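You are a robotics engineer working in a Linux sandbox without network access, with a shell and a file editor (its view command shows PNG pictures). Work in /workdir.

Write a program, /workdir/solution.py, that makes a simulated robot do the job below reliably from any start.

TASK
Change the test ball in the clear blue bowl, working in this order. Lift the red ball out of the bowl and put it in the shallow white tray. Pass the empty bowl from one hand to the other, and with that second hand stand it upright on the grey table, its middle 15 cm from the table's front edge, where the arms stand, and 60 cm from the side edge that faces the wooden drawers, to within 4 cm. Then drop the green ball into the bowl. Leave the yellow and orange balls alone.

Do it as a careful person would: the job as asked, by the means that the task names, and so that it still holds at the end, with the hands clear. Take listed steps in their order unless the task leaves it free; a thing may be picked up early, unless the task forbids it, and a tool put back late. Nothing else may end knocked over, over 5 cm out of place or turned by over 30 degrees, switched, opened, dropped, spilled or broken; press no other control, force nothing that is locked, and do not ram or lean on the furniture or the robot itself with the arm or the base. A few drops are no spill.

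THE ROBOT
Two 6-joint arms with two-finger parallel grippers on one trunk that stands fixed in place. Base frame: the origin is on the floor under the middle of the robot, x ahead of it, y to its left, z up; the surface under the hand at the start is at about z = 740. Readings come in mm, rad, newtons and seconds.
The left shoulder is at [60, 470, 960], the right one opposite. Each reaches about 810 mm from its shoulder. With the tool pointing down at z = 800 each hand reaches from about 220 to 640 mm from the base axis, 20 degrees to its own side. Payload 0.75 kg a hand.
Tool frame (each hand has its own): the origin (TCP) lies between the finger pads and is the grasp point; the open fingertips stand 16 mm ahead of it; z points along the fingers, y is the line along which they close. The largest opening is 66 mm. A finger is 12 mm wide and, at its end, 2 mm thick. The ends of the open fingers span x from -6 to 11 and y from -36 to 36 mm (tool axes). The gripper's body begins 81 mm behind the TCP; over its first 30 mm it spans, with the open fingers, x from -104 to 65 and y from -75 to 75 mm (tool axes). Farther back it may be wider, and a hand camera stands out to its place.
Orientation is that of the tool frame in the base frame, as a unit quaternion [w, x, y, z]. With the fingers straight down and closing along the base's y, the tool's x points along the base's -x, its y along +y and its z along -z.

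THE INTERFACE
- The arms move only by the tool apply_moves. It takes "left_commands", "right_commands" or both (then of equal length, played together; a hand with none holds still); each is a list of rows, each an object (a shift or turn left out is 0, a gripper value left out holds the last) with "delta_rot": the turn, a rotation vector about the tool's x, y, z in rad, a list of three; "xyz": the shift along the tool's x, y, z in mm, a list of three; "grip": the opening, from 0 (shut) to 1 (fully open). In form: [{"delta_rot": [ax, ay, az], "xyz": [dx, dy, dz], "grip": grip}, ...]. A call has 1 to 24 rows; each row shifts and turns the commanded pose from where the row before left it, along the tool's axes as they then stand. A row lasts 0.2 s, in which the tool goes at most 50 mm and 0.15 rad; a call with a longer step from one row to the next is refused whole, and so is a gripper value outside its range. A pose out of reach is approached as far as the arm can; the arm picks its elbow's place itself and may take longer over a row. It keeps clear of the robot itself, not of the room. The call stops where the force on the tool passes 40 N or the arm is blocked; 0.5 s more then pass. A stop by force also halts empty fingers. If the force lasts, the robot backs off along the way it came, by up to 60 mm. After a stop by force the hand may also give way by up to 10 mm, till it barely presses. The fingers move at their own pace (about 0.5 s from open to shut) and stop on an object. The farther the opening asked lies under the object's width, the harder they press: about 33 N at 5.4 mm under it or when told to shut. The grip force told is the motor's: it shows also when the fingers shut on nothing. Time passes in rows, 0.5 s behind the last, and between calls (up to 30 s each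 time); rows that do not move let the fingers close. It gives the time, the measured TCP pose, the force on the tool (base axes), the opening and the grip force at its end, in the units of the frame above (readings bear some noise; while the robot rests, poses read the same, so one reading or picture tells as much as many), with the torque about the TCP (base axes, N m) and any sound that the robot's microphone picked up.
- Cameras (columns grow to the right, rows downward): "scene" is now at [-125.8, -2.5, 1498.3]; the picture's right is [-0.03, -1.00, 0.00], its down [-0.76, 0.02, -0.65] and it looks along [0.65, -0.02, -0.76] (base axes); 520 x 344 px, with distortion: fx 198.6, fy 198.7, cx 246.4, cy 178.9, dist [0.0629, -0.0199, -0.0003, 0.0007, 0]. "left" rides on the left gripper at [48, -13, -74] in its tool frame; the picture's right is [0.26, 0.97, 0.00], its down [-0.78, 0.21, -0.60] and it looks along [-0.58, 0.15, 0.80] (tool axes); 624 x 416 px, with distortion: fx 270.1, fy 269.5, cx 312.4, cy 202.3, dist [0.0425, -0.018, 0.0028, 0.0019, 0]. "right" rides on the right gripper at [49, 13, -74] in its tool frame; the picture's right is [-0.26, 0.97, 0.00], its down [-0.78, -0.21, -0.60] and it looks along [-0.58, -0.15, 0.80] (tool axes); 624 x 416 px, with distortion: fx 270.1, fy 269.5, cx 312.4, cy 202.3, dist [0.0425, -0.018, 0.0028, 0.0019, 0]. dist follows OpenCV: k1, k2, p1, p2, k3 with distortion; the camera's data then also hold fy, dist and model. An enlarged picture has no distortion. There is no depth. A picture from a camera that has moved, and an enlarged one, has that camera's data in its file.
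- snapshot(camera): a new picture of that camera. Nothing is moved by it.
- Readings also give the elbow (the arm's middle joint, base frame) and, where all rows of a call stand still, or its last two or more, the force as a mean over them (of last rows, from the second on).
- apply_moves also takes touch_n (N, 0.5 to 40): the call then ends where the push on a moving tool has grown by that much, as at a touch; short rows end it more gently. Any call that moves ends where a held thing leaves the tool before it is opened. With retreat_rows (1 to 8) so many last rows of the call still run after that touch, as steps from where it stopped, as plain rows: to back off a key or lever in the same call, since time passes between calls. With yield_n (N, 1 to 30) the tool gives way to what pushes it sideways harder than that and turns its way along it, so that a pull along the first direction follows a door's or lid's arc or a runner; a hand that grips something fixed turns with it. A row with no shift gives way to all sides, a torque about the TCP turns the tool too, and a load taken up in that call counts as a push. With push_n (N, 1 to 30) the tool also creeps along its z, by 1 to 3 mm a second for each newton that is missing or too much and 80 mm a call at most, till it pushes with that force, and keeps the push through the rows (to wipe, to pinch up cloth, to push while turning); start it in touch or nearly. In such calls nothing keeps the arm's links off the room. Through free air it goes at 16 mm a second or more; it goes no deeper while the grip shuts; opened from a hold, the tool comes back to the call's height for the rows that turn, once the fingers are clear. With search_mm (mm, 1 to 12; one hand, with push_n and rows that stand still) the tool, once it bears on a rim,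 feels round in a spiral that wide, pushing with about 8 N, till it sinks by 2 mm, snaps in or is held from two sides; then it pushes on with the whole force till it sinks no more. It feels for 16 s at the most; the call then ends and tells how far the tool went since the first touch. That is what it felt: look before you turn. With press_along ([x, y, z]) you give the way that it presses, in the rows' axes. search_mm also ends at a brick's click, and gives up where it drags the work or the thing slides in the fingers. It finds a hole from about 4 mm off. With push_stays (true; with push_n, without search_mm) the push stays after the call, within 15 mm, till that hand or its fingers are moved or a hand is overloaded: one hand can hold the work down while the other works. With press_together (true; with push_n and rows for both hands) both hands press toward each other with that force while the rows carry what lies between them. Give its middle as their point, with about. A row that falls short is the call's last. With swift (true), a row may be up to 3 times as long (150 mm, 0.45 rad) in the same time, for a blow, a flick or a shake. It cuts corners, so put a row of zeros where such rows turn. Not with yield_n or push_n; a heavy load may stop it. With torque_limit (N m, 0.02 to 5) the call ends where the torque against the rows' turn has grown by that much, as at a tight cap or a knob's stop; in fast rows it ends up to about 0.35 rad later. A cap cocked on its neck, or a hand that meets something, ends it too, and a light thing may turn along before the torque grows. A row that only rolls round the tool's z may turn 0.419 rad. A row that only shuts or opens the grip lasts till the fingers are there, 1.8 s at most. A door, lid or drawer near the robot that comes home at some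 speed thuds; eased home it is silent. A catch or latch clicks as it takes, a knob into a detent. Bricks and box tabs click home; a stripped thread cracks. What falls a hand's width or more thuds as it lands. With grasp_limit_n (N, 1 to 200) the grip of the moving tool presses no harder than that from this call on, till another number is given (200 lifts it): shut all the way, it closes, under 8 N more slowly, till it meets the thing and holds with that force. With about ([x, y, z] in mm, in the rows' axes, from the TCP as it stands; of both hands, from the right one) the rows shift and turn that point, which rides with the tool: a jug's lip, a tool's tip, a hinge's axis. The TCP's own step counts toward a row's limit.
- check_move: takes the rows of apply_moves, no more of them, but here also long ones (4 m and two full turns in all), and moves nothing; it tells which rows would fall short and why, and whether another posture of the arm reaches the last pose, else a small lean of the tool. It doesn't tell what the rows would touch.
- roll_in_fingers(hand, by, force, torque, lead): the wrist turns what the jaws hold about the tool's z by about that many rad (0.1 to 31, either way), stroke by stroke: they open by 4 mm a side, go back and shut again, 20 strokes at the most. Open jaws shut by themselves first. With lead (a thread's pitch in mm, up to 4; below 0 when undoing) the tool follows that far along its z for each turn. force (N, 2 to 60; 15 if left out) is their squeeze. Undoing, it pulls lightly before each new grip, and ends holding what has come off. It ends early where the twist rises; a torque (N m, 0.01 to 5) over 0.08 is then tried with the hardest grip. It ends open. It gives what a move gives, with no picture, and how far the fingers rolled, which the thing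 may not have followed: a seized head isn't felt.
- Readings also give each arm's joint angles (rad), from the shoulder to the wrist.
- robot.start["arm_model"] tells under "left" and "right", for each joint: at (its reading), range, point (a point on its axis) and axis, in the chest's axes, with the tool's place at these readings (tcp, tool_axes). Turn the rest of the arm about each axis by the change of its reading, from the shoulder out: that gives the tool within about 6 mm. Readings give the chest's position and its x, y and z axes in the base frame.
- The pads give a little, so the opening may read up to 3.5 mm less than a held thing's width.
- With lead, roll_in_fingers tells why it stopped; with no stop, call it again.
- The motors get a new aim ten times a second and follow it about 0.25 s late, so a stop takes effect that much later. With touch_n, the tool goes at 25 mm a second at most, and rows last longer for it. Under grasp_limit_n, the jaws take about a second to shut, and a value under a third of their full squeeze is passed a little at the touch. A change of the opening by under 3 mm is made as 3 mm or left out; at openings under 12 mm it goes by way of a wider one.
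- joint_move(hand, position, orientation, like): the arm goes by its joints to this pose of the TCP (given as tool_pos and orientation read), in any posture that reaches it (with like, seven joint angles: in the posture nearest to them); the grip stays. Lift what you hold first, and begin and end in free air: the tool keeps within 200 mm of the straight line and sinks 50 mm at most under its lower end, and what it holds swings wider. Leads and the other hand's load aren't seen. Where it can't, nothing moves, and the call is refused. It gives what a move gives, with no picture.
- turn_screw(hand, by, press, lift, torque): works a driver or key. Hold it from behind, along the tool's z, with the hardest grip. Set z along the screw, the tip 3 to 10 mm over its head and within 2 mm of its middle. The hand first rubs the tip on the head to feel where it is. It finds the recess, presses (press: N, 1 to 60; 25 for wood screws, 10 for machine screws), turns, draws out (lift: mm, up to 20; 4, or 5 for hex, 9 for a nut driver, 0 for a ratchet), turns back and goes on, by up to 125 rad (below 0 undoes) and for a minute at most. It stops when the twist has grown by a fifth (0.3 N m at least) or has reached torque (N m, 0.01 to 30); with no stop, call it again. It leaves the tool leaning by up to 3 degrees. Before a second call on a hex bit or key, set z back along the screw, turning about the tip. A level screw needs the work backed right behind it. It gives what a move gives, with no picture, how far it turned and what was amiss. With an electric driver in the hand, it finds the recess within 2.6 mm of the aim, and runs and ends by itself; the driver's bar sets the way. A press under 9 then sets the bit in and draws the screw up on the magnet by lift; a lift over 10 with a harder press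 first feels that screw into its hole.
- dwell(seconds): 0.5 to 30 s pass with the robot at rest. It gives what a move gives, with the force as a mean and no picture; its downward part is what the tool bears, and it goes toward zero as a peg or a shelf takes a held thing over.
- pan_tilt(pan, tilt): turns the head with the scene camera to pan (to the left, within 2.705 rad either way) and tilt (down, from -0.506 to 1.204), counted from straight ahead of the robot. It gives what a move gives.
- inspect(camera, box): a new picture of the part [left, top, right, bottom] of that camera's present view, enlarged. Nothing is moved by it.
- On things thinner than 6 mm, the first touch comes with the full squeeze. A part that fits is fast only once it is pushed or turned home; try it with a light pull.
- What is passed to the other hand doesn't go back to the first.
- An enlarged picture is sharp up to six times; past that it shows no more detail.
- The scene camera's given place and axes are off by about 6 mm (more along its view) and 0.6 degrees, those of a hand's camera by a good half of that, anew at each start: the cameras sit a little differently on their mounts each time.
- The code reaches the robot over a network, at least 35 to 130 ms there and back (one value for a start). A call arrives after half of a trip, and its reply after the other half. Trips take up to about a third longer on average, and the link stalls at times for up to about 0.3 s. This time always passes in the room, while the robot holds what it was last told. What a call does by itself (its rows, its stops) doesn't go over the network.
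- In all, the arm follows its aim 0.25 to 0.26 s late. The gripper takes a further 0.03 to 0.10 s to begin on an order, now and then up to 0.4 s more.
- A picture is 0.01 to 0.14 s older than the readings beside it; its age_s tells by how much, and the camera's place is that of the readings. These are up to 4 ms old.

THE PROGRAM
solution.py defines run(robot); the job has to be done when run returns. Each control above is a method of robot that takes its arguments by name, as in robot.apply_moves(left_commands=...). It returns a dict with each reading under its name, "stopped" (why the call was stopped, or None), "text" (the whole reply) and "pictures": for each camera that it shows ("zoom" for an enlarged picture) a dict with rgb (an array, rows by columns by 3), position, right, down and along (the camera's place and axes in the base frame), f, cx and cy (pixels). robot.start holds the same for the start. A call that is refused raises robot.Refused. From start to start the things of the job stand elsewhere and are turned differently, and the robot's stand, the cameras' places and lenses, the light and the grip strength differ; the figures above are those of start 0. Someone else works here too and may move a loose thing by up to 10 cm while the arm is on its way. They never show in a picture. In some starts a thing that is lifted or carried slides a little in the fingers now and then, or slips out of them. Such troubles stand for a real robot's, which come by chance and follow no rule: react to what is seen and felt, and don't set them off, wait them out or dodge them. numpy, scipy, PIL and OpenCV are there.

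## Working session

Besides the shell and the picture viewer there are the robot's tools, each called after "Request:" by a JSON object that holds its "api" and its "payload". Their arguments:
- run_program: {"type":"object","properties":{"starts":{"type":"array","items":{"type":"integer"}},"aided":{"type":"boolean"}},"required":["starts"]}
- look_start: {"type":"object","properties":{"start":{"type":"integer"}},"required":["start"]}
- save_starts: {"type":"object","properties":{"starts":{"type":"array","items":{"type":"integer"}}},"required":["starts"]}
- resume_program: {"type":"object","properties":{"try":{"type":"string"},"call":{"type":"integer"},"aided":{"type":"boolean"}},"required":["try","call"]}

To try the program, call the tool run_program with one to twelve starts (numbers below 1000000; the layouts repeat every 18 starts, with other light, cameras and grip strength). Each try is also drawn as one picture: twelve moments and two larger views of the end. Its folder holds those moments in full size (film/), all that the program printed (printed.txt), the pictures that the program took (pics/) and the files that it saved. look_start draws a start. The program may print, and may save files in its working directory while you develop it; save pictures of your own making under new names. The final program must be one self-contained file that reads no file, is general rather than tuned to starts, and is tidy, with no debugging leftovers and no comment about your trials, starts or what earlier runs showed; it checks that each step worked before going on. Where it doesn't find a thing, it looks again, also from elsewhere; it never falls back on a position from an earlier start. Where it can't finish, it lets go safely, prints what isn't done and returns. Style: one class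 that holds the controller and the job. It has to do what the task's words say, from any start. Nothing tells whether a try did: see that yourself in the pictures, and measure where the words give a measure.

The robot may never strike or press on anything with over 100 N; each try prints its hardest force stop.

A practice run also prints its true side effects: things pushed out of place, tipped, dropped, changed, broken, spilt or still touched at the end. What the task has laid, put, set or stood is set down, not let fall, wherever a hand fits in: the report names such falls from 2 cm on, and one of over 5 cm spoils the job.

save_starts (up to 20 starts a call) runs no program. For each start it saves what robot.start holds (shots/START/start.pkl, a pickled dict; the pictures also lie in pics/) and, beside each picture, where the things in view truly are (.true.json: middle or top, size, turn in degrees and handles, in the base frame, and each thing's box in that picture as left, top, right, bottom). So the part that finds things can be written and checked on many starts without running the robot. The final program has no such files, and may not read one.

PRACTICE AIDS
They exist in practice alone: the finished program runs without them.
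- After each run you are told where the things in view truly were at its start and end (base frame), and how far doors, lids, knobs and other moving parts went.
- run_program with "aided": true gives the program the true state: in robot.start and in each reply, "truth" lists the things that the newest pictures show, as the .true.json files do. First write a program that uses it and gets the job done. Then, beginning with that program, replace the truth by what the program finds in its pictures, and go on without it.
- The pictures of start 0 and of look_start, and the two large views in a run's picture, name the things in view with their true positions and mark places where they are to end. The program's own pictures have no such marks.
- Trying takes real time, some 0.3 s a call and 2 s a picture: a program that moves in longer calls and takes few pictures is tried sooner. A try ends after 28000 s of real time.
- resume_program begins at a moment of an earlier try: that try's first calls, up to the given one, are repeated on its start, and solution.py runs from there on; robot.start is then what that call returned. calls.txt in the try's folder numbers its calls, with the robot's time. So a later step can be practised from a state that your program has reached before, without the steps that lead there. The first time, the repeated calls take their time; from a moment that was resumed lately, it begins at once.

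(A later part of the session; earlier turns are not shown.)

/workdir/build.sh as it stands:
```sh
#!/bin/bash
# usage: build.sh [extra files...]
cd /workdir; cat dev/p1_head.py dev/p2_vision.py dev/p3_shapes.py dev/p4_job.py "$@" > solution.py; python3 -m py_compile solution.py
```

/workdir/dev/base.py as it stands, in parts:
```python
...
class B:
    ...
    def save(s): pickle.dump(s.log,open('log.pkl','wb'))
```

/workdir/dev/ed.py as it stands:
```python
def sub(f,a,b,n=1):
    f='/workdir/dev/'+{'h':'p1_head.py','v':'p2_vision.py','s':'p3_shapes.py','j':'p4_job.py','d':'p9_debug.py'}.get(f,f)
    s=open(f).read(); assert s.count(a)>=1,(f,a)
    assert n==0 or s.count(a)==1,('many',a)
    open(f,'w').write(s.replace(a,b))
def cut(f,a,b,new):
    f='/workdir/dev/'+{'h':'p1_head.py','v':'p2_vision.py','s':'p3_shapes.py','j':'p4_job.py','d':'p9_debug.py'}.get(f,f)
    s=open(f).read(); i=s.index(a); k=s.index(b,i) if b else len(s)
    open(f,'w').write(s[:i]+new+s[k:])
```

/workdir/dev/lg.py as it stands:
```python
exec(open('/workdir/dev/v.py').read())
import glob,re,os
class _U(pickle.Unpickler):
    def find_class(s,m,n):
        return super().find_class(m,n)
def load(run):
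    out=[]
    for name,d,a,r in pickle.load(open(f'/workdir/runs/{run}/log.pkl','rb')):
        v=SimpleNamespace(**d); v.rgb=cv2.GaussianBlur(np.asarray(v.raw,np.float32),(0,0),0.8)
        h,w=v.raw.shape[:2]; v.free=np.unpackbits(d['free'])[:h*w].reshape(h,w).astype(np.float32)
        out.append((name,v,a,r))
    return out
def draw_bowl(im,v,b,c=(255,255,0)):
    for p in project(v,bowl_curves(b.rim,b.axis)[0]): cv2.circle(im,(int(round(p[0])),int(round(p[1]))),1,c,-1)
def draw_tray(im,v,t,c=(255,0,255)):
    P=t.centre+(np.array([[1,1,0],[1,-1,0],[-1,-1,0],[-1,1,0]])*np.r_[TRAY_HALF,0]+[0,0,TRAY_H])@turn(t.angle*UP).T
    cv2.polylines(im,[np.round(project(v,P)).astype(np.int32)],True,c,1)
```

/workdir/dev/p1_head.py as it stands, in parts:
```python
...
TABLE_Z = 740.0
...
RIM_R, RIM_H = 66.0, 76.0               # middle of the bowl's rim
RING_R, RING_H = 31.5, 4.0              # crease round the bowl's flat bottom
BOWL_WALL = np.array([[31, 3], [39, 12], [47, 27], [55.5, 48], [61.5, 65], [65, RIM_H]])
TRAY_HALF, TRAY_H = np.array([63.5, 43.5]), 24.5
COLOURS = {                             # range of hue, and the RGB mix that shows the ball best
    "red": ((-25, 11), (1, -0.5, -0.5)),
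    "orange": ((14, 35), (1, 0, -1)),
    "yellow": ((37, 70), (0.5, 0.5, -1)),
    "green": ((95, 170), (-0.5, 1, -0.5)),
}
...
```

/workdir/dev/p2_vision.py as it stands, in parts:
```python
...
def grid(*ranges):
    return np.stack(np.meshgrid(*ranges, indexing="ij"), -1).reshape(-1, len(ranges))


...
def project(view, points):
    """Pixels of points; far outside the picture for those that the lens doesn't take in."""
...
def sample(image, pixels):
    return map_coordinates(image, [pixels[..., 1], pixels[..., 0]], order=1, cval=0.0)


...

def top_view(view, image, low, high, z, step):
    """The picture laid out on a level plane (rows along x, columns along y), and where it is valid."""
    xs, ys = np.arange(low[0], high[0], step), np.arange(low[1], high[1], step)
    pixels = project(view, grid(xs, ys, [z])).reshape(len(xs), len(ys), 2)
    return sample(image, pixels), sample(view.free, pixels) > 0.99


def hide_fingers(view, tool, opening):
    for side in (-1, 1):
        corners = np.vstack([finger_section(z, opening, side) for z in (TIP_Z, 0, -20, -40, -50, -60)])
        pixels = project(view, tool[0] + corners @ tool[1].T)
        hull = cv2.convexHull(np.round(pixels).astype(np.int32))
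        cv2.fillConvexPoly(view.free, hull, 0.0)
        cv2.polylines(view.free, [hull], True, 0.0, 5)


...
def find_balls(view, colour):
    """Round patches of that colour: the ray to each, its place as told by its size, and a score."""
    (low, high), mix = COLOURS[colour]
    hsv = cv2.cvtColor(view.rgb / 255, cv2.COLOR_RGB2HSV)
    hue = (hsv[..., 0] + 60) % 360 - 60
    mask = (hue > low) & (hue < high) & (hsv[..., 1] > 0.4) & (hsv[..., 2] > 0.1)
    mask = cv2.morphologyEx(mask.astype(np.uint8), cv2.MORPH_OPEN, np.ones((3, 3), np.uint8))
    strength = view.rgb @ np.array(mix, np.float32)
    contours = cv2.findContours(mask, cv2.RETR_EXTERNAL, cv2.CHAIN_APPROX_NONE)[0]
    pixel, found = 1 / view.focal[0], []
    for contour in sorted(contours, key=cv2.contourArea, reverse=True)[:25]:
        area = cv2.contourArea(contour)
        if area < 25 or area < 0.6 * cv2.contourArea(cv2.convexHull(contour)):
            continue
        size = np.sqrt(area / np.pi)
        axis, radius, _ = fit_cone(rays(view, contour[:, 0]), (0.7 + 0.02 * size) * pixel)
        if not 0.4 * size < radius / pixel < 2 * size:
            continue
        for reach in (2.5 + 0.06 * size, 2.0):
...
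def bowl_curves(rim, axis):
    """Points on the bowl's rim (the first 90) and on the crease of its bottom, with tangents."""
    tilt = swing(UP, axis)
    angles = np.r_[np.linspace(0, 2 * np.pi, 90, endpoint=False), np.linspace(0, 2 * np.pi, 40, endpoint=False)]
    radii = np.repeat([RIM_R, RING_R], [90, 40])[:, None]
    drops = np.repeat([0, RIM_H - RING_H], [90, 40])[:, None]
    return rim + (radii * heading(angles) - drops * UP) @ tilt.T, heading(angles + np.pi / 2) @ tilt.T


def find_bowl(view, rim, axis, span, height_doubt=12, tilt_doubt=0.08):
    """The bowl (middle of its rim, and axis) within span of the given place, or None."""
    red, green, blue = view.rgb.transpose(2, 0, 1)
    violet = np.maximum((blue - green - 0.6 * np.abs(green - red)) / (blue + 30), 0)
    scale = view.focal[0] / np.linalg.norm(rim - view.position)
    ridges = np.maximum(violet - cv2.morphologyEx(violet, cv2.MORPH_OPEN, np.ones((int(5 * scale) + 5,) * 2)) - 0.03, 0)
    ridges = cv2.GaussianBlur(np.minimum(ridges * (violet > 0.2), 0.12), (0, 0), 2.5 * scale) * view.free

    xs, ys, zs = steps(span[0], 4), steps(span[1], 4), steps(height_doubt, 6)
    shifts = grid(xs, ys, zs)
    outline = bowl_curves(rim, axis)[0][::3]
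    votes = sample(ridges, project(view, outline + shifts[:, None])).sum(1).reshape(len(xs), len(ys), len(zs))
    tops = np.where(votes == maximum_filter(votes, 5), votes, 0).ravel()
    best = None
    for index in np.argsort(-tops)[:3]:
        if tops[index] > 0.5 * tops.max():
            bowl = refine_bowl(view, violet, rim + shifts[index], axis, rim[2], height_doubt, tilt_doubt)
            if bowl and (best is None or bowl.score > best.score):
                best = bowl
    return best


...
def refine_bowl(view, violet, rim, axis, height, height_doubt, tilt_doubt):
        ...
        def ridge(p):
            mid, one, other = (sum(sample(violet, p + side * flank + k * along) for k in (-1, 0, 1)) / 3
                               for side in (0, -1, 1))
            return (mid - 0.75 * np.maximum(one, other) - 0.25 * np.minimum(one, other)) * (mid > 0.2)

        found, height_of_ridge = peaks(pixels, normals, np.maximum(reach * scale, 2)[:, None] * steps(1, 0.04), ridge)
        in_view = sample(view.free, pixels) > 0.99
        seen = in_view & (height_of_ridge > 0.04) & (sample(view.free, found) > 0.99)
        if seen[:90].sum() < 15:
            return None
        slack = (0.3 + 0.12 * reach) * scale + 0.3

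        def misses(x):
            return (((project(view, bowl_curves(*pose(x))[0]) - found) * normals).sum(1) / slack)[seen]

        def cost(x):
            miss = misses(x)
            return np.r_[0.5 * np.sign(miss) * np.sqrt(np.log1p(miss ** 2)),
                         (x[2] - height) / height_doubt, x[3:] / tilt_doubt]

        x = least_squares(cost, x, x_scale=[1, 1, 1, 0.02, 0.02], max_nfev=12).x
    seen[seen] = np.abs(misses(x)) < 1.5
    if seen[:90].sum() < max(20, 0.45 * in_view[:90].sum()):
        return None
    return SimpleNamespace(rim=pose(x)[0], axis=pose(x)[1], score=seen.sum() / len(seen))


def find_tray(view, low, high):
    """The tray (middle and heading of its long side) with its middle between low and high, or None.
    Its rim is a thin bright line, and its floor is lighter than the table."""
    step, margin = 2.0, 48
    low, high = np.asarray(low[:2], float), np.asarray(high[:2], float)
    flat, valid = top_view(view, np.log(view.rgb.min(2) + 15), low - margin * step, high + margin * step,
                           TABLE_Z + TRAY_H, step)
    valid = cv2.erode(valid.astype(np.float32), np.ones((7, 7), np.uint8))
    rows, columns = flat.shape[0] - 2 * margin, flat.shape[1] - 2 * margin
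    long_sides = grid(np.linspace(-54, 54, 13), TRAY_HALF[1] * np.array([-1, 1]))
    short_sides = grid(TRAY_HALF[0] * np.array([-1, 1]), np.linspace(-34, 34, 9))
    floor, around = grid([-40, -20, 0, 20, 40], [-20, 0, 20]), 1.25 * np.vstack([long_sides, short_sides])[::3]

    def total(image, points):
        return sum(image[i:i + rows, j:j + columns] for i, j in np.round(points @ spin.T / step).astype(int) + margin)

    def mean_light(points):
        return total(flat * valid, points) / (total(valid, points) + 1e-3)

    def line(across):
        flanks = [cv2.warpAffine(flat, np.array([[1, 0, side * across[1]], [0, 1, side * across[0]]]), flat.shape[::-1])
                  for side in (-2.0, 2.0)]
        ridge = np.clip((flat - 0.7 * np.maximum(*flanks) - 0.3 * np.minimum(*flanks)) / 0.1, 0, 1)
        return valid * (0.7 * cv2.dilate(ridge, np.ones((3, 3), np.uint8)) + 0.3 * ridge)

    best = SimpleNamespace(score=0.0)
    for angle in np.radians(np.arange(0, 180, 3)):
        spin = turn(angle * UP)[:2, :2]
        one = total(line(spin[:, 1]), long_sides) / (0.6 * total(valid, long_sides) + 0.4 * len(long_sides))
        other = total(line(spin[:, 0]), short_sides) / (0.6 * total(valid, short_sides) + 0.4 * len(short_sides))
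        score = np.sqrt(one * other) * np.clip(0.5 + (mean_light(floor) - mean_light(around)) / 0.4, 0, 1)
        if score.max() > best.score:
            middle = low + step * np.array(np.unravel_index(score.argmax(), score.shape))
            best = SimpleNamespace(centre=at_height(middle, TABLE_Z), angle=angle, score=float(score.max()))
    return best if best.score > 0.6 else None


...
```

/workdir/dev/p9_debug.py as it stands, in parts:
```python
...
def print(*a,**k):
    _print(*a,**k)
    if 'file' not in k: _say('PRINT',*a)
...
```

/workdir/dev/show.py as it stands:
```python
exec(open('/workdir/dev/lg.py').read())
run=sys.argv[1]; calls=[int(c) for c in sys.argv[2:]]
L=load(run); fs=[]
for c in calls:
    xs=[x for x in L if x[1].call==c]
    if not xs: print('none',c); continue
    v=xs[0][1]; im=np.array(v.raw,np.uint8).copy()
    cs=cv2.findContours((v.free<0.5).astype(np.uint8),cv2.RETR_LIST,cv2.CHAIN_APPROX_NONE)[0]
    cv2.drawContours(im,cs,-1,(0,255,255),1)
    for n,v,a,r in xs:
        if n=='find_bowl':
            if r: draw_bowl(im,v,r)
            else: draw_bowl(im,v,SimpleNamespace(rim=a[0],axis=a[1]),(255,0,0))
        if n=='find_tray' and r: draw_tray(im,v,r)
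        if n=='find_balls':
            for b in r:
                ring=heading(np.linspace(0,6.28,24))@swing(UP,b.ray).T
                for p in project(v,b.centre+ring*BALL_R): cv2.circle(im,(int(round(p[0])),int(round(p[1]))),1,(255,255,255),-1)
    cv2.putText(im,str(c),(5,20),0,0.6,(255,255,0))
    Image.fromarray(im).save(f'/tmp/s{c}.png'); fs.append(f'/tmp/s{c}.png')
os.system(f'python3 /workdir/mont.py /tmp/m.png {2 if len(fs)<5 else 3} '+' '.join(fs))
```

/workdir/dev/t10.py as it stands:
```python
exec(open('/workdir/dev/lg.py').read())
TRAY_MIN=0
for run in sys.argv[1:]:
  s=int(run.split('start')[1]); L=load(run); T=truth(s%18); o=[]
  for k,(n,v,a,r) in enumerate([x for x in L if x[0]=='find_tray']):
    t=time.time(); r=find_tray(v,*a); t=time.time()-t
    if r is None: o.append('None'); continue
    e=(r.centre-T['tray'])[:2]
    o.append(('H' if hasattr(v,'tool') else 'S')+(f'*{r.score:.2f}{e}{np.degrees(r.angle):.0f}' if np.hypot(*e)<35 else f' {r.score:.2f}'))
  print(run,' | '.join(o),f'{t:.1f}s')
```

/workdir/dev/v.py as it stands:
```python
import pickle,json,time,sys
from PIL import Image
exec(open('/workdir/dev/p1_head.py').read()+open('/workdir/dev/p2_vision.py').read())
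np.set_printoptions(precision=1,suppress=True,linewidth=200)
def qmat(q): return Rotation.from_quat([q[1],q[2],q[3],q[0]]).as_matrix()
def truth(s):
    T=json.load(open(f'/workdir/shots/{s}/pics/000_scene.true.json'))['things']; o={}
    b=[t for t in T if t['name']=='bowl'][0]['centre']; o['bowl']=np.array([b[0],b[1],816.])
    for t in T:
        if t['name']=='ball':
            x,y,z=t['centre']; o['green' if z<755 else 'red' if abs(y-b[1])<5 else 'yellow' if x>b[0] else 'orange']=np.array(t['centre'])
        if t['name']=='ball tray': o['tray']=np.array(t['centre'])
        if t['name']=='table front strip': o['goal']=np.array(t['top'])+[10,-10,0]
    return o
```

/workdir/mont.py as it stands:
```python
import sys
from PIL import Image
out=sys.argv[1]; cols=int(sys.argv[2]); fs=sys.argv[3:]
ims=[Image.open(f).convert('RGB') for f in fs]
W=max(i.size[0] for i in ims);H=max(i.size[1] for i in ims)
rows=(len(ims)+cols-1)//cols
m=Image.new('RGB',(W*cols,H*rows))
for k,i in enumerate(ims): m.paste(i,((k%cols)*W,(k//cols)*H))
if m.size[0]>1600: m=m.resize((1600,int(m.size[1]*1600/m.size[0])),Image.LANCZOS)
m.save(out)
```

View /tmp/m.png

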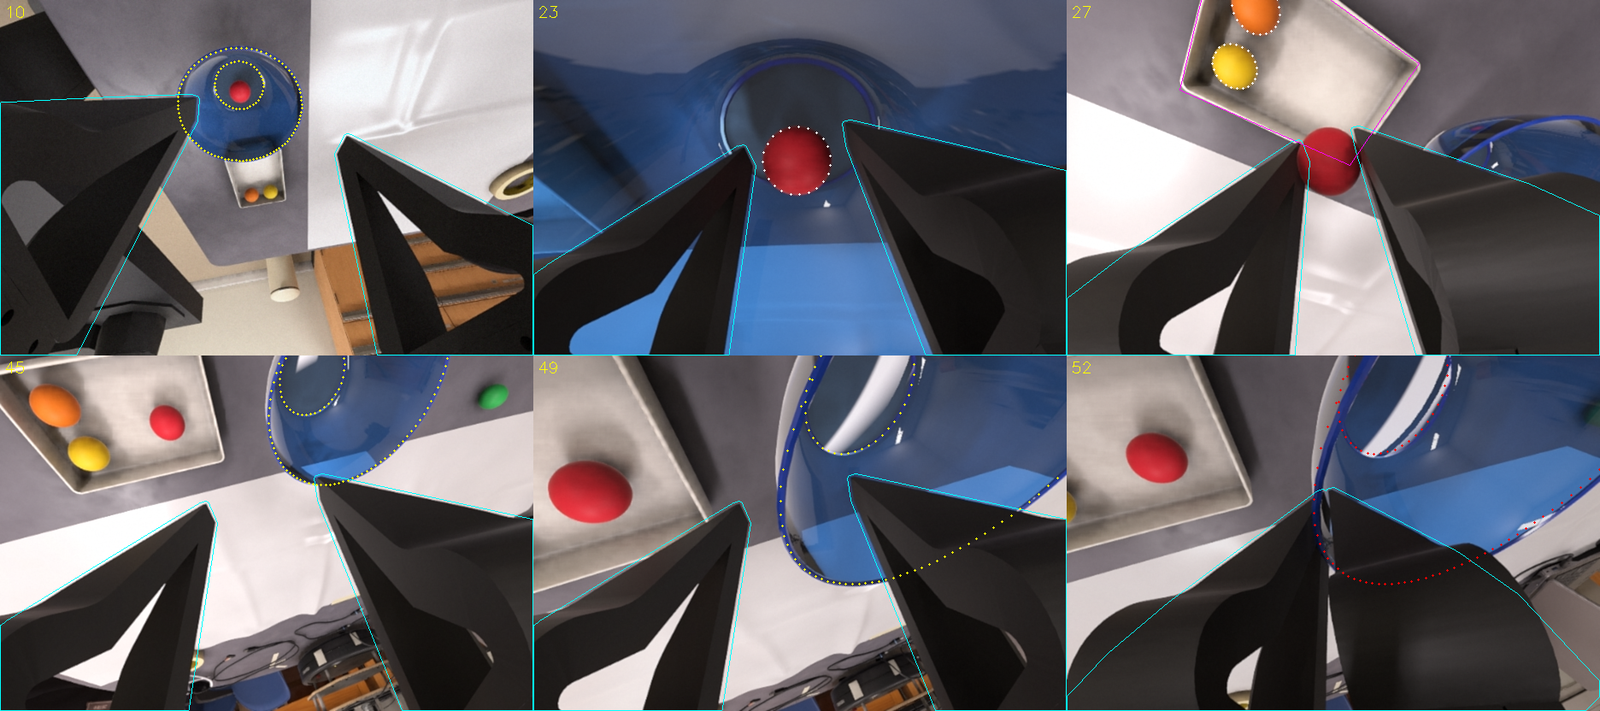

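```bash
cd /workdir && python3 dev/show.py 009_start0 6 41 42 12; python3 - <<'E'
from PIL import Image
ims=[Image.open(f'/tmp/s{c}.png') for c in (6,41)]
m=Image.new('RGB',(1600,600))
for k,i in enumerate(ims): m.paste(i.crop((0,90,200,240)).resize((800,600),Image.BICUBIC),(800*k,0))
m.save('/tmp/m2.png')
E
```

```text
(no output)
```

View /tmp/m2.png

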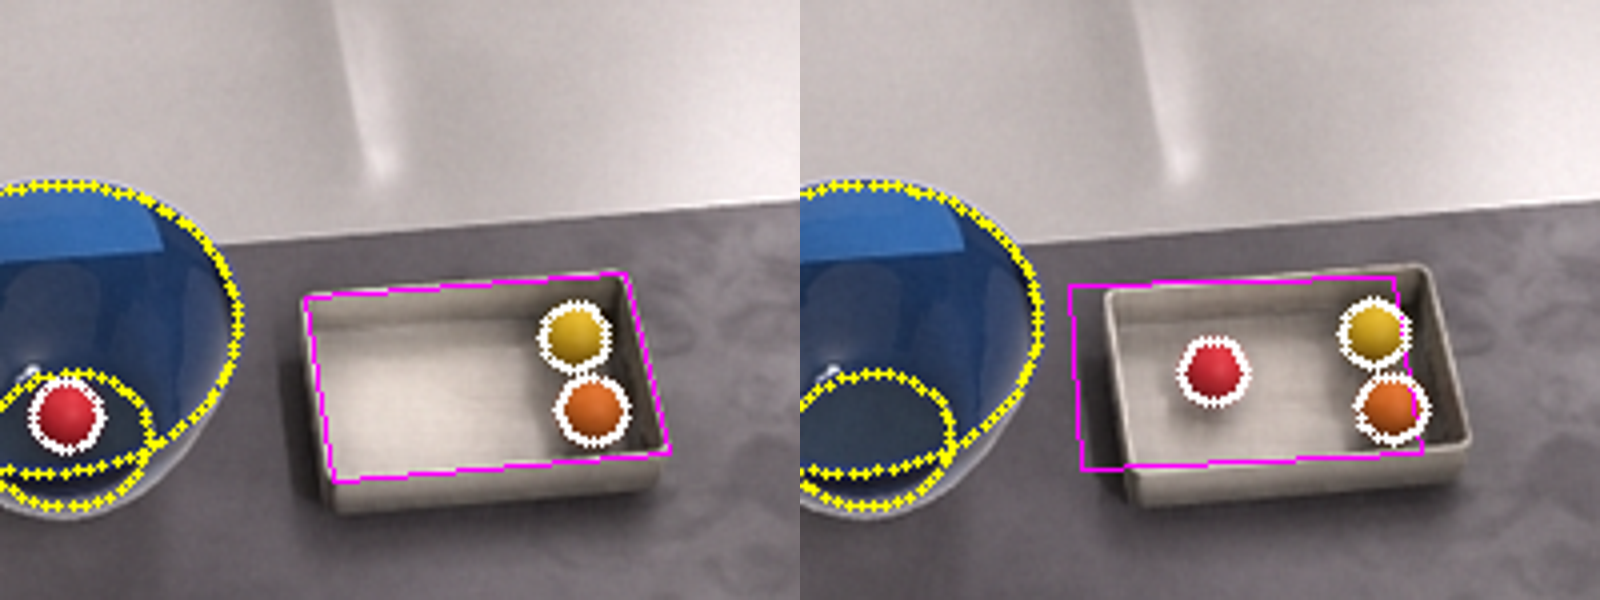

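```bash
cd /workdir && python3 - <<'E'
exec(open('dev/ed.py').read())
sub('v','''    flat, valid = top_view(view, np.log(view.rgb.min(2) + 15), low - margin * step, high + margin * step,
                           TABLE_Z + TRAY_H, step)
    valid = cv2.erode(valid.astype(np.float32), np.ones((7, 7), np.uint8))''','''    xs, ys = (np.arange(low[k] - margin * step, high[k] + margin * step, step) for k in (0, 1))
    pixels = project(view, grid(xs, ys, [TABLE_Z + TRAY_H])).reshape(len(xs), len(ys), 2)
    flat, light = (np.log(sample(image, pixels) + 15) for image in (view.rgb.min(2), view.rgb.max(2)))
    valid = cv2.erode((sample(view.free, pixels) > 0.99).astype(np.float32), np.ones((7, 7), np.uint8))''')
sub('v','total(flat * valid, points)','total(light * valid, points)')
sub('v','(flat - 0.7 * np.maximum(*flanks) - 0.3 * np.minimum(*flanks)) / 0.1','(flat - 0.85 * np.maximum(*flanks) - 0.15 * np.minimum(*flanks)) / 0.07')
sub('v','np.clip(0.5 + (mean_light(floor) - mean_light(around)) / 0.4, 0, 1)','np.clip(0.6 + (mean_light(floor) - mean_light(around)) / 0.4, 0, 1)')
cut('v','def top_view','def hide_fingers','')
sub('v','return best if best.score > 0.6 else None','return best if best.score > TRAY_MIN else None')
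# denser bowl
sub('v','(the first 90)','(the first RIM_POINTS)')
sub('v','''    angles = np.r_[np.linspace(0, 2 * np.pi, 90, endpoint=False), np.linspace(0, 2 * np.pi, 40, endpoint=False)]
    radii = np.repeat([RIM_R, RING_R], [90, 40])[:, None]
    drops = np.repeat([0, RIM_H - RING_H], [90, 40])[:, None]''','''    counts = RIM_POINTS, RIM_POINTS // 3
    angles = np.concatenate([np.linspace(0, 2 * np.pi, count, endpoint=False) for count in counts])
    radii = np.repeat([RIM_R, RING_R], counts)[:, None]
    drops = np.repeat([0, RIM_H - RING_H], counts)[:, None]''')
sub('v','[0][::3]','[0][::5]')
sub('v','seen[:90].sum() < 15','seen[:RIM_POINTS].sum() < 15')
sub('v','seen[:90].sum() < max(20, 0.45 * in_view[:90].sum())','seen[:RIM_POINTS].sum() < max(20, 0.45 * in_view[:RIM_POINTS].sum())')
sub('h','BOWL_WALL =','RIM_POINTS = 180\nBOWL_WALL =')
E
cat > dev/t12.py <<'E'
exec(open('/workdir/dev/lg.py').read())
for run in sys.argv[1:]:
  L=load(run)
  for n,v,a,r in L:
    if n=='find_bowl' and hasattr(v,'tool') and v.call<120:
        t=time.time(); q=find_bowl(v,*a); t=time.time()-t
        print(v.call,a[2:], q and ((q.rim-a[0]),q.axis*57.3,round(q.score,2)),round(t,2))
    if n=='find_balls' and v.call in(27,29) and a[0]=='red': print(v.call,[( (b.centre-v.tool[0])@v.tool[1],b.score) for b in find_balls(v,*a)])
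E
python3 dev/t10.py $(cd runs; ls -d 008*) | cut -c1-200;  python3 dev/t10.py 009_start0 | cut -c1-300; python3 dev/t12.py 009_start0
```

```text
008_start0 S*0.91[8. 5.]90 | S*0.46[-14.  23.]0 | S 0.33 | H 0.50 | H*1.00[0. 9.]90 0.2s
008_start1 S*0.87[22. -2.]90 | S 0.38 | S 0.38 | H 0.20 | H*0.65[-16.  12.]87 | H 0.52 | H*0.80[ 2. 12.]87 0.2s
008_start2 S*0.84[  2. -13.]90 | S 0.36 0.3s
008_start3 S*0.85[-8.  2.]90 | S 0.44 | S 0.49 | H 0.26 | H*0.90[-10.   2.]93 | H 0.22 | H*0.75[-8.  6.]90 0.2s
008_start4 S*0.90[ 0. -3.]90 | S 0.44 0.3s
008_start5 S*0.85[4. 0.]90 | S 0.32 | S 0.37 | H 0.34 | H*0.71[-16.   0.]84 | H 0.28 | H*0.78[6. 4.]84 0.2s
008_start6 S*0.94[ 8. -3.]90 | S 0.28 0.3s
008_start7 S*0.86[2. 0.]90 | S*0.85[2. 0.]90 0.3s
008_start8 S*0.92[-4. 10.]90 | S*0.74[-4. 10.]90 0.3s
009_start0 S*0.89[6. 5.]90 | S*0.46[-14.  23.]0 | H*0.68[0. 5.]90 | S*0.97[10.  3.]90 | S*0.47[-10.  23.]0 | S*0.97[10.  3.]90 | S*0.46[-10.  23.]0 | S*0.96[10.  3.]90 | S 0.47 | S*0.97[10.  3.]90 | S*0.47[-12.  23.]0 | S*0.97[10.  3.]90 | S*0.47[-12.  23.]0 | S*0.97[10.  3.]90 | S*0.46[-10.  23.]0 
10 ((120, 120),) (array([-12.9,   5.4,  -2.5]), array([-0.2, -1.9, 57.3]), np.float64(0.88)) 0.22
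27 []
29 []
45 ((36, 36),) (array([-6.5, -0.9,  8.5]), array([-0.5, -1.6, 57.3]), np.float64(0.5)) 0.07
47 ((12, 12),) (array([-0.5, -2.5, -1.1]), array([-0.5, -1.4, 57.3]), np.float64(0.52)) 0.06
49 ((12, 12),) (array([ 0.4, -1.4, -1.5]), array([-0.5, -1.7, 57.3]), np.float64(0.39)) 0.07
52 ((8, 8), 8, 0.08) (array([ 2. , -0.1,  1.8]), array([ 1.4, -1. , 57.3]), np.float64(0.23)) 0.07
52 ((28, 28), 28, 0.25) (array([ 2.2, -0.1,  1.8]), array([ 1.5, -1. , 57.3]), np.float64(0.23)) 0.14
70 ((36, 36),) (array([-6.4, -0.8,  8.3]), array([-0.6, -1.6, 57.3]), np.float64(0.5)) 0.14
72 ((12, 12),) (array([-0.5, -2.3, -1.1]), array([-0.5, -1.4, 57.3]), np.float64(0.51)) 0.07
74 ((12, 12),) (array([ 0.5, -1.4, -1.5]), array([-0.5, -1.7, 57.3]), np.float64(0.41)) 0.08
76 ((12, 12),) (array([ 0. , -0.1,  0.1]), array([-0.4, -1.7, 57.3]), np.float64(0.4)) 0.08
78 ((12, 12),) (array([-0.2,  0.1,  0.1]), array([-0.6, -1.7, 57.3]), np.float64(0.39)) 0.07
81 ((8, 8), 8, 0.08) (array([ 0.2, -0.9,  2.9]), array([ 2.2, -0.8, 57.3]), np.float64(0.25)) 0.08
81 ((28, 28), 28, 0.25) (array([ 0.5, -1. ,  3. ]), array([ 2.4, -0.9, 57.2]), np.float64(0.25)) 0.1
99 ((36, 36),) (array([-6.3, -0.8,  8.4]), array([-0.6, -1.6, 57.3]), np.float64(0.51)) 0.14
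101 ((12, 12),) (array([-0.4, -2.4, -0.8]), array([-0.5, -1.5, 57.3]), np.float64(0.51)) 0.07
103 ((12, 12),) (array([ 0.7, -1.5, -1.9]), array([-0.5, -1.8, 57.3]), np.float64(0.41)) 0.07
106 ((8, 8), 8, 0.08) (array([-0.4, -0.9,  1.7]), array([ 1.9, -0.6, 57.3]), np.float64(0.25)) 0.06
106 ((28, 28), 28, 0.25) (array([-0.2, -1. ,  1.8]), array([ 2.1, -0.7, 57.3]), np.float64(0.25)) 0.14
```

```bash
cd /workdir && cat > dev/t13.py <<'E'
exec(open('/workdir/dev/lg.py').read())
L=load('009_start0')
_fc=fit_cone
def fit_cone(d,t):
    r=_fc(d,t); print('  cone',len(d),r[1]*270,r[2].sum(),t*270); return r
for n,v,a,r in L:
    if n=='find_balls' and v.call in(23,27) and a[0]=='red': print(v.call,[( (b.centre-v.tool[0])@v.tool[1],b.score) for b in find_balls(v,*a)])
E
python3 dev/t13.py
```

```text
  cone 226 39.585622138842965 226 1.4985254819300977
  cone 48 39.809774086805994 48 0.7992442293027016
  cone 48 39.80764169618894 48 0.7992442293027016
23 [(array([3.4, 0.3, 6.4]), np.float64(1.0))]
  cone 276 48.26058816081404 107 1.525158915621328
27 []
```

```bash
cd /workdir && cat > dev/t13.py <<'E'
exec(open('/workdir/dev/lg.py').read())
L=load('009_start0')
v=[v for n,v,a,r in L if v.call==27][0]
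(low, high), mix = COLOURS['red']
hsv = cv2.cvtColor(v.rgb / 255, cv2.COLOR_RGB2HSV)
hue = (hsv[..., 0] + 60) % 360 - 60
mask = (hue > low) & (hue < high) & (hsv[..., 1] > 0.4) & (hsv[..., 2] > 0.1)
st=v.rgb@np.array(mix,np.float32)
sl=np.s_[120:270,230:380]
im=np.hstack([np.array(v.raw)[sl],np.dstack([mask[sl]*255]*3),np.dstack([np.clip(st[sl]*2,0,255)]*3)]).astype(np.uint8)
Image.fromarray(im).resize((1350,450)).save('/tmp/m.png')
E
python3 dev/t13.py
```

```text
(no output)
```

View /tmp/m.png

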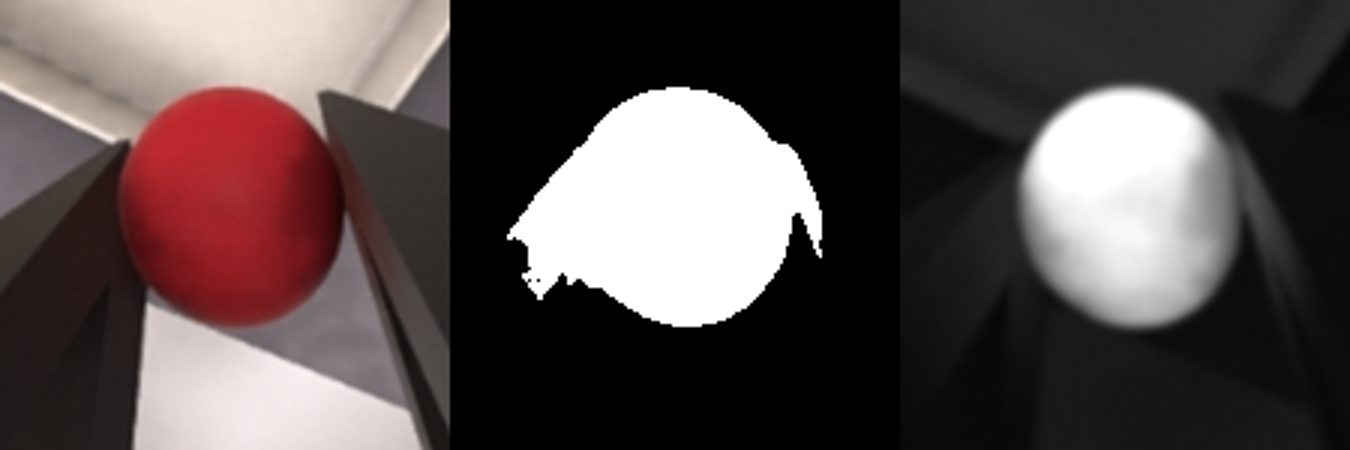

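```bash
cd /workdir && python3 - <<'E'
exec(open('dev/ed.py').read())
sub('v','''    mask = cv2.morphologyEx(mask.astype(np.uint8), cv2.MORPH_OPEN, np.ones((3, 3), np.uint8))
    strength = view.rgb @ np.array(mix, np.float32)
''','''    strength = view.rgb @ np.array(mix, np.float32)
    mask &= strength > 0.35 * maximum_filter(strength * mask, 71)       # leaves out reflections
    mask = cv2.morphologyEx(mask.astype(np.uint8), cv2.MORPH_OPEN, np.ones((3, 3), np.uint8))
''')
sub('v','TRAY_MIN','0.58')
E
python3 dev/t12.py 009_start0 | head -3; ./build.sh dev/p9_debug.py
```

```text
10 ((120, 120),) (array([-12.9,   5.4,  -2.5]), array([-0.2, -1.9, 57.3]), np.float64(0.88)) 0.24
27 [(array([ 2.6, -0.5,  7.1]), np.float64(0.375))]
29 [(array([ 2.7, -0.1,  6.9]), np.float64(0.3958333333333333))]
```

Request:
{"api": "run_program", "payload": {"starts": [0,1], "aided": true}}

```text
start 0: the program ran to its end; ended at 137 s after 105 calls; force stops 0; side effects: none; picture: runs/010_start0/film.png
truly, at the start (base frame, mm): ball middle [410.0, 7.0, 757.0], turned -90.0 degrees; ball tray middle [410.0, -153.0, 752.0], turned -90.0 degrees; bowl middle [410.0, 7.0, 778.0], turned -90.0 degrees; table front strip top [370.0, 118.0, 740.0], turned -90.0 degrees; ball middle [463.0, 238.0, 753.0], turned -52.0 degrees; ball middle [392.0, -193.0, 757.0], turned -90.0 degrees; ball middle [428.0, -193.0, 757.0], turned -90.0 degrees
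truly, at the end (base frame, mm): ball middle [405.0, -129.0, 757.0], turned -54.0 degrees; ball tray middle [414.0, -159.0, 752.0], turned -90.0 degrees; bowl middle [386.0, 110.0, 778.0], turned -106.0 degrees; table front strip top [370.0, 118.0, 740.0], turned -90.0 degrees; ball middle [385.0, 113.0, 757.0], turned -70.0 degrees; ball middle [393.0, -196.0, 757.0], turned -91.0 degrees; ball middle [429.0, -196.0, 757.0], turned -91.0 degrees
Done; the bowl stands 3 mm from its mark.

start 1: the program ran to its end; ended at 513 s after 356 calls; force stops 0; side effects: none; picture: runs/010_start1/film.png
truly, at the start (base frame, mm): ball middle [410.0, -148.0, 757.0], turned -90.0 degrees; ball tray middle [410.0, -308.0, 752.0], turned -90.0 degrees; bowl middle [410.0, -148.0, 778.0], turned -90.0 degrees; table front strip top [370.0, 118.0, 740.0], turned -90.0 degrees; ball middle [422.0, 15.0, 753.0], turned -9.0 degrees; ball middle [392.0, -348.0, 757.0], turned -90.0 degrees; ball middle [428.0, -348.0, 757.0], turned -90.0 degrees
truly, at the end (base frame, mm): ball middle [401.0, -275.0, 757.0], turned 1.0 degrees; ball tray middle [406.0, -306.0, 752.0], turned -91.0 degrees; bowl middle [401.0, 102.0, 778.0], turned -101.0 degrees; table front strip top [370.0, 118.0, 740.0], turned -90.0 degrees; ball middle [422.0, 15.0, 753.0], turned -9.0 degrees; ball middle [389.0, -348.0, 757.0], turned -91.0 degrees; ball middle [425.0, -348.0, 757.0], turned -91.0 degrees; plastic table sheet middle [725.0, 50.0, 741.0], its own corners [[509.0, 562.0, 740.0], [506.0, -480.0, 740.0], [954.0, -479.0, 740.0], [955.0, 387.0, 740.0]], 100% lying open
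Setback: the tray isn't seen from the right hand
Setback: the green ball isn't where it was seen
Setback: the green ball isn't where it was seen
Setback: the green ball isn't where it was seen
Setback: the green ball isn't where it was seen
Setback: the green ball isn't where it was seen
Setback: the green ball isn't where it was seen
Setback: the green ball isn't where it was seen
Setback: the green ball isn't where it was seen
Setback: the green ball isn't where it was seen
Setback: the green ball isn't where it was seen
Setback: the green ball isn't where it was seen
Setback: the green ball isn't where it was seen
Setback: the green ball isn't where it was seen
Setback: the green ball isn't where it was seen
Setback: the green ball isn't where it was seen
Setback: the green ball isn't where it was seen
Setback: the green ball isn't where it was seen
Not done: drop the green ball into the bowl
```

View /workdir/runs/010_start0/film.png

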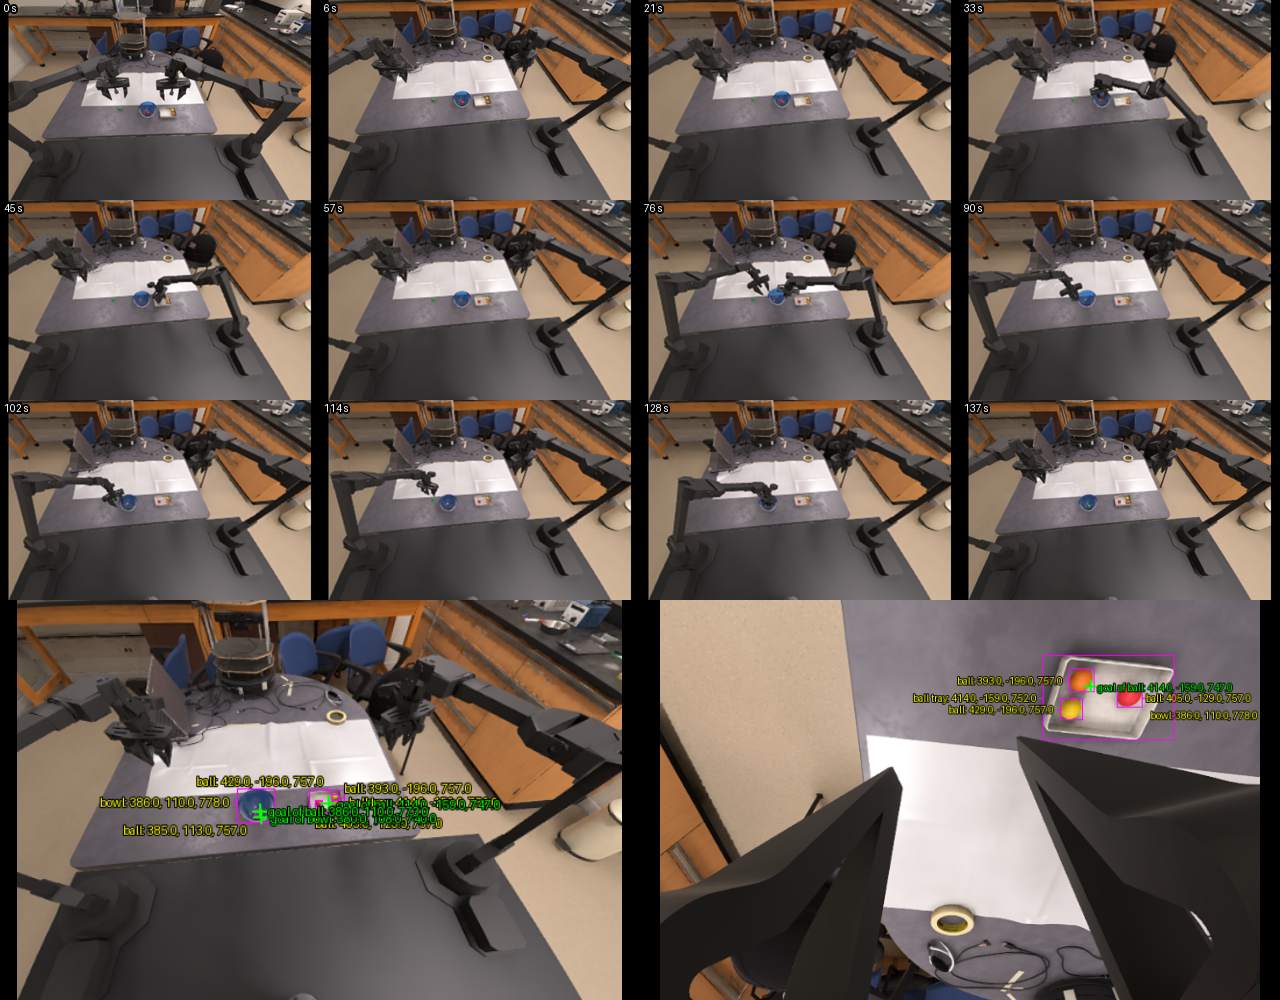

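```bash
cd /workdir && grep -n "" runs/010_start1/debug.txt | sed -n '5,175p' | grep -v "TRUTH\|ball_grip" | cut -d: -f2- | cut -c1-200 | grep -v "move" | head -100
```

```text
[   5.5 #5]     find_edge  -> <normal=[ -1.4 -57.3   0. ] distance=496.00 score=374.35> 0.4s 
[   5.5 #5] survey []
[   5.5 #6]     find_bowl  -> <rim=[ 432.9 -149.9  811.9] axis=[-0.7  0.4 57.3] score=0.78> 1.1s 
[   5.5 #6]     find_tray  -> <centre=[ 432. -312.  740.] angle=90.01 score=0.89> 0.4s 
[   5.5 #7]     find_bowl  -> <rim=[ 431.8 -149.8  813.1] axis=[-0.7  0.4 57.3] score=0.60> 0.9s 
[   5.5 #7]     find_tray  -> None 0.4s 
[   5.5 #7]    things {'bowl': '<rim=[ 429.4 -149.   816. ] axis=[-0.7  0.4 57.3] score=0.78>', 'tray': '<centre=[ 432. -312.  740.] angle=90.01 score=0.89>', 'red': '<centre=[ 432.8 -150.4  757. ] sc
[   5.5 #7] measure_front_edge []
[  13.6 #10]     find_bowl  -> <rim=[ 408.  -137.7  819.8] axis=[ 0.8 -3.  57.2] score=0.84> 0.1s tool [ 456.9 -198.2  977.8]
[  17.4 #12]     find_bowl  -> <rim=[ 429.5 -149.3  816.1] axis=[-0.4  0.3 57.3] score=0.92> 0.2s 
[  17.4 #12]     find_edge  -> <normal=[-57.3   1.8   0. ] distance=172.00 score=318.00> 0.2s tool [ 456.9 -198.2  977.8]
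[  17.4 #12]    MARK [413.7 104.9 740. ]
[  17.4 #12] shift_ball [red tray]
[  17.4 #12] pick_ball [right red R(x[-0.94  0.32 -0.13] z[ 0.12 -0.04 -0.99])]
[  22.4 #15]     find_balls [red] -> [<centre=[ 403.4 -139.7  759.8] score=0.79>] 0.0s tool [ 422.4 -148.9  879.5]
[  24.4 #17]     find_balls [red] -> [<centre=[ 403.8 -144.   757. ] score=1.00>] 0.0s tool [ 401.6 -135.1  826.8]
[  26.1 #19]     find_balls [red] -> [<centre=[ 405.3 -146.6  757.4] score=1.00>] 0.0s tool [ 401.7 -142.   789.4]
[  27.5 #21]     find_balls [red] -> [<centre=[ 405.8 -146.7  757.3] score=1.00>] 0.0s tool [ 406.9 -147.8  763.2]
[  27.5 #21] grasp [right red]
[  31.6 #23] put_ball [right tray]
[  34.9 #25]     find_balls [red] -> [<centre=[ 445.9 -311.2  864.7] score=0.38>] 0.0s tool [ 448.1 -312.9  867.4]
[  34.9 #25] ball_in_hand  => [ 2.  -0.5  3.4] 0.0s
[  34.9 #25]     find_tray  -> <centre=[ 538. -386.  740.] angle=87.01 score=0.60> 0.1s tool [ 448.1 -312.9  867.4]
[  34.9 #25]     find_balls [yellow] -> [] 0.0s tool [ 448.1 -312.9  867.4]
[  34.9 #25]     find_balls [orange] -> [<centre=[ 390.7 -337.7  757.8] score=1.00>] 0.0s tool [ 448.1 -312.9  867.4]
[  38.6 #27]     find_balls [red] -> [<centre=[ 536.4 -384.7  867.1] score=0.38>] 0.0s tool [ 538.2 -383.9  870.7]
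[  38.6 #27] ball_in_hand  => [ 1.9 -0.5  3.6] 0.0s
[  38.6 #27]     find_tray  -> None 0.1s tool [ 538.2 -383.9  870.7]
[  38.6 #27]     find_balls [yellow] -> [] 0.0s tool [ 538.2 -383.9  870.7]
[  38.6 #27]     find_balls [orange] -> [<centre=[1022.7 -481.6  771. ] score=0.56>] 0.0s tool [ 538.2 -383.9  870.7]
[  40.4 #29]     find_balls [red] -> [<centre=[ 535.9 -385.   889.1] score=0.40>] 0.0s tool [ 537.6 -384.4  893.1]
[  40.4 #29] ball_in_hand  => [ 1.6 -0.3  4. ] 0.0s
[  40.4 #29]     find_tray  -> None 0.1s tool [ 537.6 -384.4  893.1]
[  40.4 #29]     find_balls [yellow] -> [] 0.0s tool [ 537.6 -384.4  893.1]
[  40.4 #29]     find_balls [orange] -> [] 0.0s tool [ 537.6 -384.4  893.1]
[  42.1 #31]     find_balls [red] -> [<centre=[ 537.6 -385.1  937.6] score=0.38>] 0.0s tool [ 539.6 -384.1  940.9]
[  42.1 #31] ball_in_hand  => [ 2.  -0.7  3.4] 0.0s
[  42.1 #31]     find_tray  -> None 0.1s tool [ 539.6 -384.1  940.9]
[  42.1 #31]     find_balls [yellow] -> [] 0.0s tool [ 539.6 -384.1  940.9]
[  42.1 #31]     find_balls [orange] -> [] 0.0s tool [ 539.6 -384.1  940.9]
[  43.3 #33]     find_balls [red] -> [<centre=[ 537.8 -385.1  941.8] score=0.40>] 0.0s tool [ 539.5 -384.5  945.7]
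[  43.3 #33] ball_in_hand  => [ 1.6 -0.4  3.9] 0.0s
[  43.3 #33]     find_tray  -> None 0.1s tool [ 539.5 -384.5  945.7]
[  43.3 #33]     find_balls [yellow] -> [] 0.0s tool [ 539.5 -384.5  945.7]
[  43.3 #33]     find_balls [orange] -> [] 0.0s tool [ 539.5 -384.5  945.7]
[  44.6 #35]     find_balls [red] -> [<centre=[ 537.9 -385.3  942.3] score=0.42>] 0.0s tool [ 539.6 -384.6  946.3]
[  44.6 #35] ball_in_hand  => [ 1.6 -0.5  4. ] 0.0s
[  44.6 #35]     find_tray  -> None 0.1s tool [ 539.6 -384.6  946.3]
[  44.6 #35]     find_balls [yellow] -> [] 0.0s tool [ 539.6 -384.6  946.3]
[  44.6 #35]     find_balls [orange] -> [] 0.0s tool [ 539.6 -384.6  946.3]
[  44.6 #35] PRINT Setback: the tray isn't seen from the right hand
[  44.6 #35] free_hands []
[  44.6 #35] release [left 42.00]
[  48.8 #38] put_ball [right table]
[  53.0 #40]     find_balls [red] -> [<centre=[ 336.4 -230.7  859.6] score=0.42>] 0.0s tool [ 337.6 -228.8  862.8]
[  53.0 #40] ball_in_hand  => [ 2.1 -0.6  3.2] 0.0s
[  54.9 #42]     find_balls [red] -> [<centre=[ 334.1 -229.6  810.1] score=0.38>] 0.0s tool [ 335.4 -227.7  813.2]
[  54.9 #42] ball_in_hand  => [ 2.3 -0.6  3. ] 0.0s
[  56.5 #43] lower [right 15.46]
[  62.4 #49] release [right 42.00]
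[  69.7 #52] survey []
[  69.7 #53]     find_bowl  -> <rim=[ 432.5 -149.1  811.3] axis=[-0.8  0.5 57.3] score=0.80> 0.8s 
[  69.7 #53]     find_tray  -> <centre=[ 434. -312.  740.] angle=90.01 score=0.85> 0.3s 
[  69.7 #54]     find_bowl  -> <rim=[ 431.8 -149.1  811.8] axis=[-0.8  0.5 57.3] score=0.62> 0.4s 
[  69.7 #54]     find_tray  -> None 0.3s 
[  69.7 #54]    things {'bowl': '<rim=[ 428.6 -148.1  816. ] axis=[-0.8  0.5 57.3] score=0.80>', 'tray': '<centre=[ 434. -312.  740.] angle=90.01 score=0.85>', 'red': '<centre=[ 353.6 -233.7  753. ] s
[  69.7 #54] shift_ball [red tray]
[  69.7 #54] pick_ball [right red R(x[-0.91 -0.4  -0.13] z[ 0.12  0.05 -0.99])]
[  75.0 #57]     find_balls [red] -> [<centre=[ 328.7 -224.8  754.6] score=1.00>] 0.0s tool [ 344.2 -240.4  879.1]
[  77.0 #59]     find_balls [red] -> [<centre=[ 328.8 -230.2  753.6] score=1.00>] 0.0s tool [ 324.5 -224.1  817.5]
[  78.5 #61]     find_balls [red] -> [<centre=[ 330.2 -232.5  754.1] score=1.00>] 0.0s tool [ 328.3 -229.7  784.9]
[  79.8 #63]     find_balls [red] -> [<centre=[ 331.  -233.9  754. ] score=1.00>] 0.0s tool [ 330.4 -232.8  760.7]
[  80.8 #65]     find_balls [red] -> [<centre=[ 331.2 -233.6  754.2] score=1.00>] 0.0s tool [ 332.6 -233.8  760.8]
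[  80.8 #65] grasp [right red]
[  84.9 #67] put_ball [right tray]
[  87.7 #69]     find_balls [red] -> [<centre=[ 435.  -291.6  865. ] score=0.40>] 0.0s tool [ 436.  -289.9  870.9]
[  87.7 #69] ball_in_hand  => [ 1.9 -0.6  6. ] 0.0s
[  87.7 #69]     find_tray  -> <centre=[ 408. -302.  740.] angle=87.01 score=0.64> 0.1s tool [ 436.  -289.9  870.9]
[  87.7 #69]     find_balls [yellow] -> [<centre=[ 422.6 -342.2  754.6] score=0.85>] 0.0s tool [ 436.  -289.9  870.9]
[  87.7 #69]     find_balls [orange] -> [] 0.0s tool [ 436.  -289.9  870.9]
[  90.1 #71]     find_balls [red] -> [<centre=[ 411.4 -278.5  809.3] score=0.42>] 0.0s tool [ 412.2 -277.   815.5]
[  90.1 #71] ball_in_hand  => [ 1.7 -0.6  6.2] 0.0s
[  91.7 #72] lower [right 16.10]
```

```bash
cd /workdir && grep "pick_ball\|PRINT" runs/010_start1/debug.txt | sed -n 4,6p; grep -A8 "pick_ball.*green" runs/010_start1/debug.txt | head -9 | cut -c1-200; python3 dev/show.py 010_start1 25 69 $(grep "find_balls \[green" runs/010_start1/debug.txt | head -1 | sed 's/.*#\([0-9]*\).*/\1/') 10
```

```text
[ 164.2 #131] pick_ball [left green R(x[-0.17  0.98  0.  ] z[ 0.13  0.02 -0.99])]
[ 174.5 #138] PRINT Setback: the green ball isn't where it was seen
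[ 186.1 #146] pick_ball [left green R(x[-0.17  0.98  0.  ] z[ 0.13  0.02 -0.99])]
[ 164.2 #131] pick_ball [left green R(x[-0.17  0.98  0.  ] z[ 0.13  0.02 -0.99])]
[ 164.2 #132]       move left 2 pos [ 390.3  338.2 1044.2] lag [ 0.3 -1.8 -5.8] F [ 6.9 -3.  -2.5] w 42.2  
[ 167.8 #133]       move left 14 pos [426.2   7.1 878.1] lag [0.6 0.3 3.6] F [-19.1  27.1  -3.3] w 42.2  
[ 171.2 #134]     find_balls [green] -> [<centre=[421.7  21.4 753.8] score=1.00>] 0.0s tool [425.1   6.2 878.3]
[ 171.2 #135]       move left 7 pos [416.   18.7 808.8] lag [ 1.   1.1 -3.2] F [ 11.3 -14.6   0.8] w 42.2  
[ 173.2 #136]     find_balls [green] -> [<centre=[422.2  21.9 755.4] score=0.38>] 0.0s tool [415.1  17.5 809.1]
[ 173.2 #137]       move left 3 pos [418.6  15.8 795.6] lag [-0.4 -1.9  6. ] F [-6.1  5.7  3.9] w 42.2  
[ 174.5 #138]     find_balls [green] -> [] 0.0s tool [417.6  14.7 795.6]
[ 174.5 #138] PRINT Setback: the green ball isn't where it was seen
```

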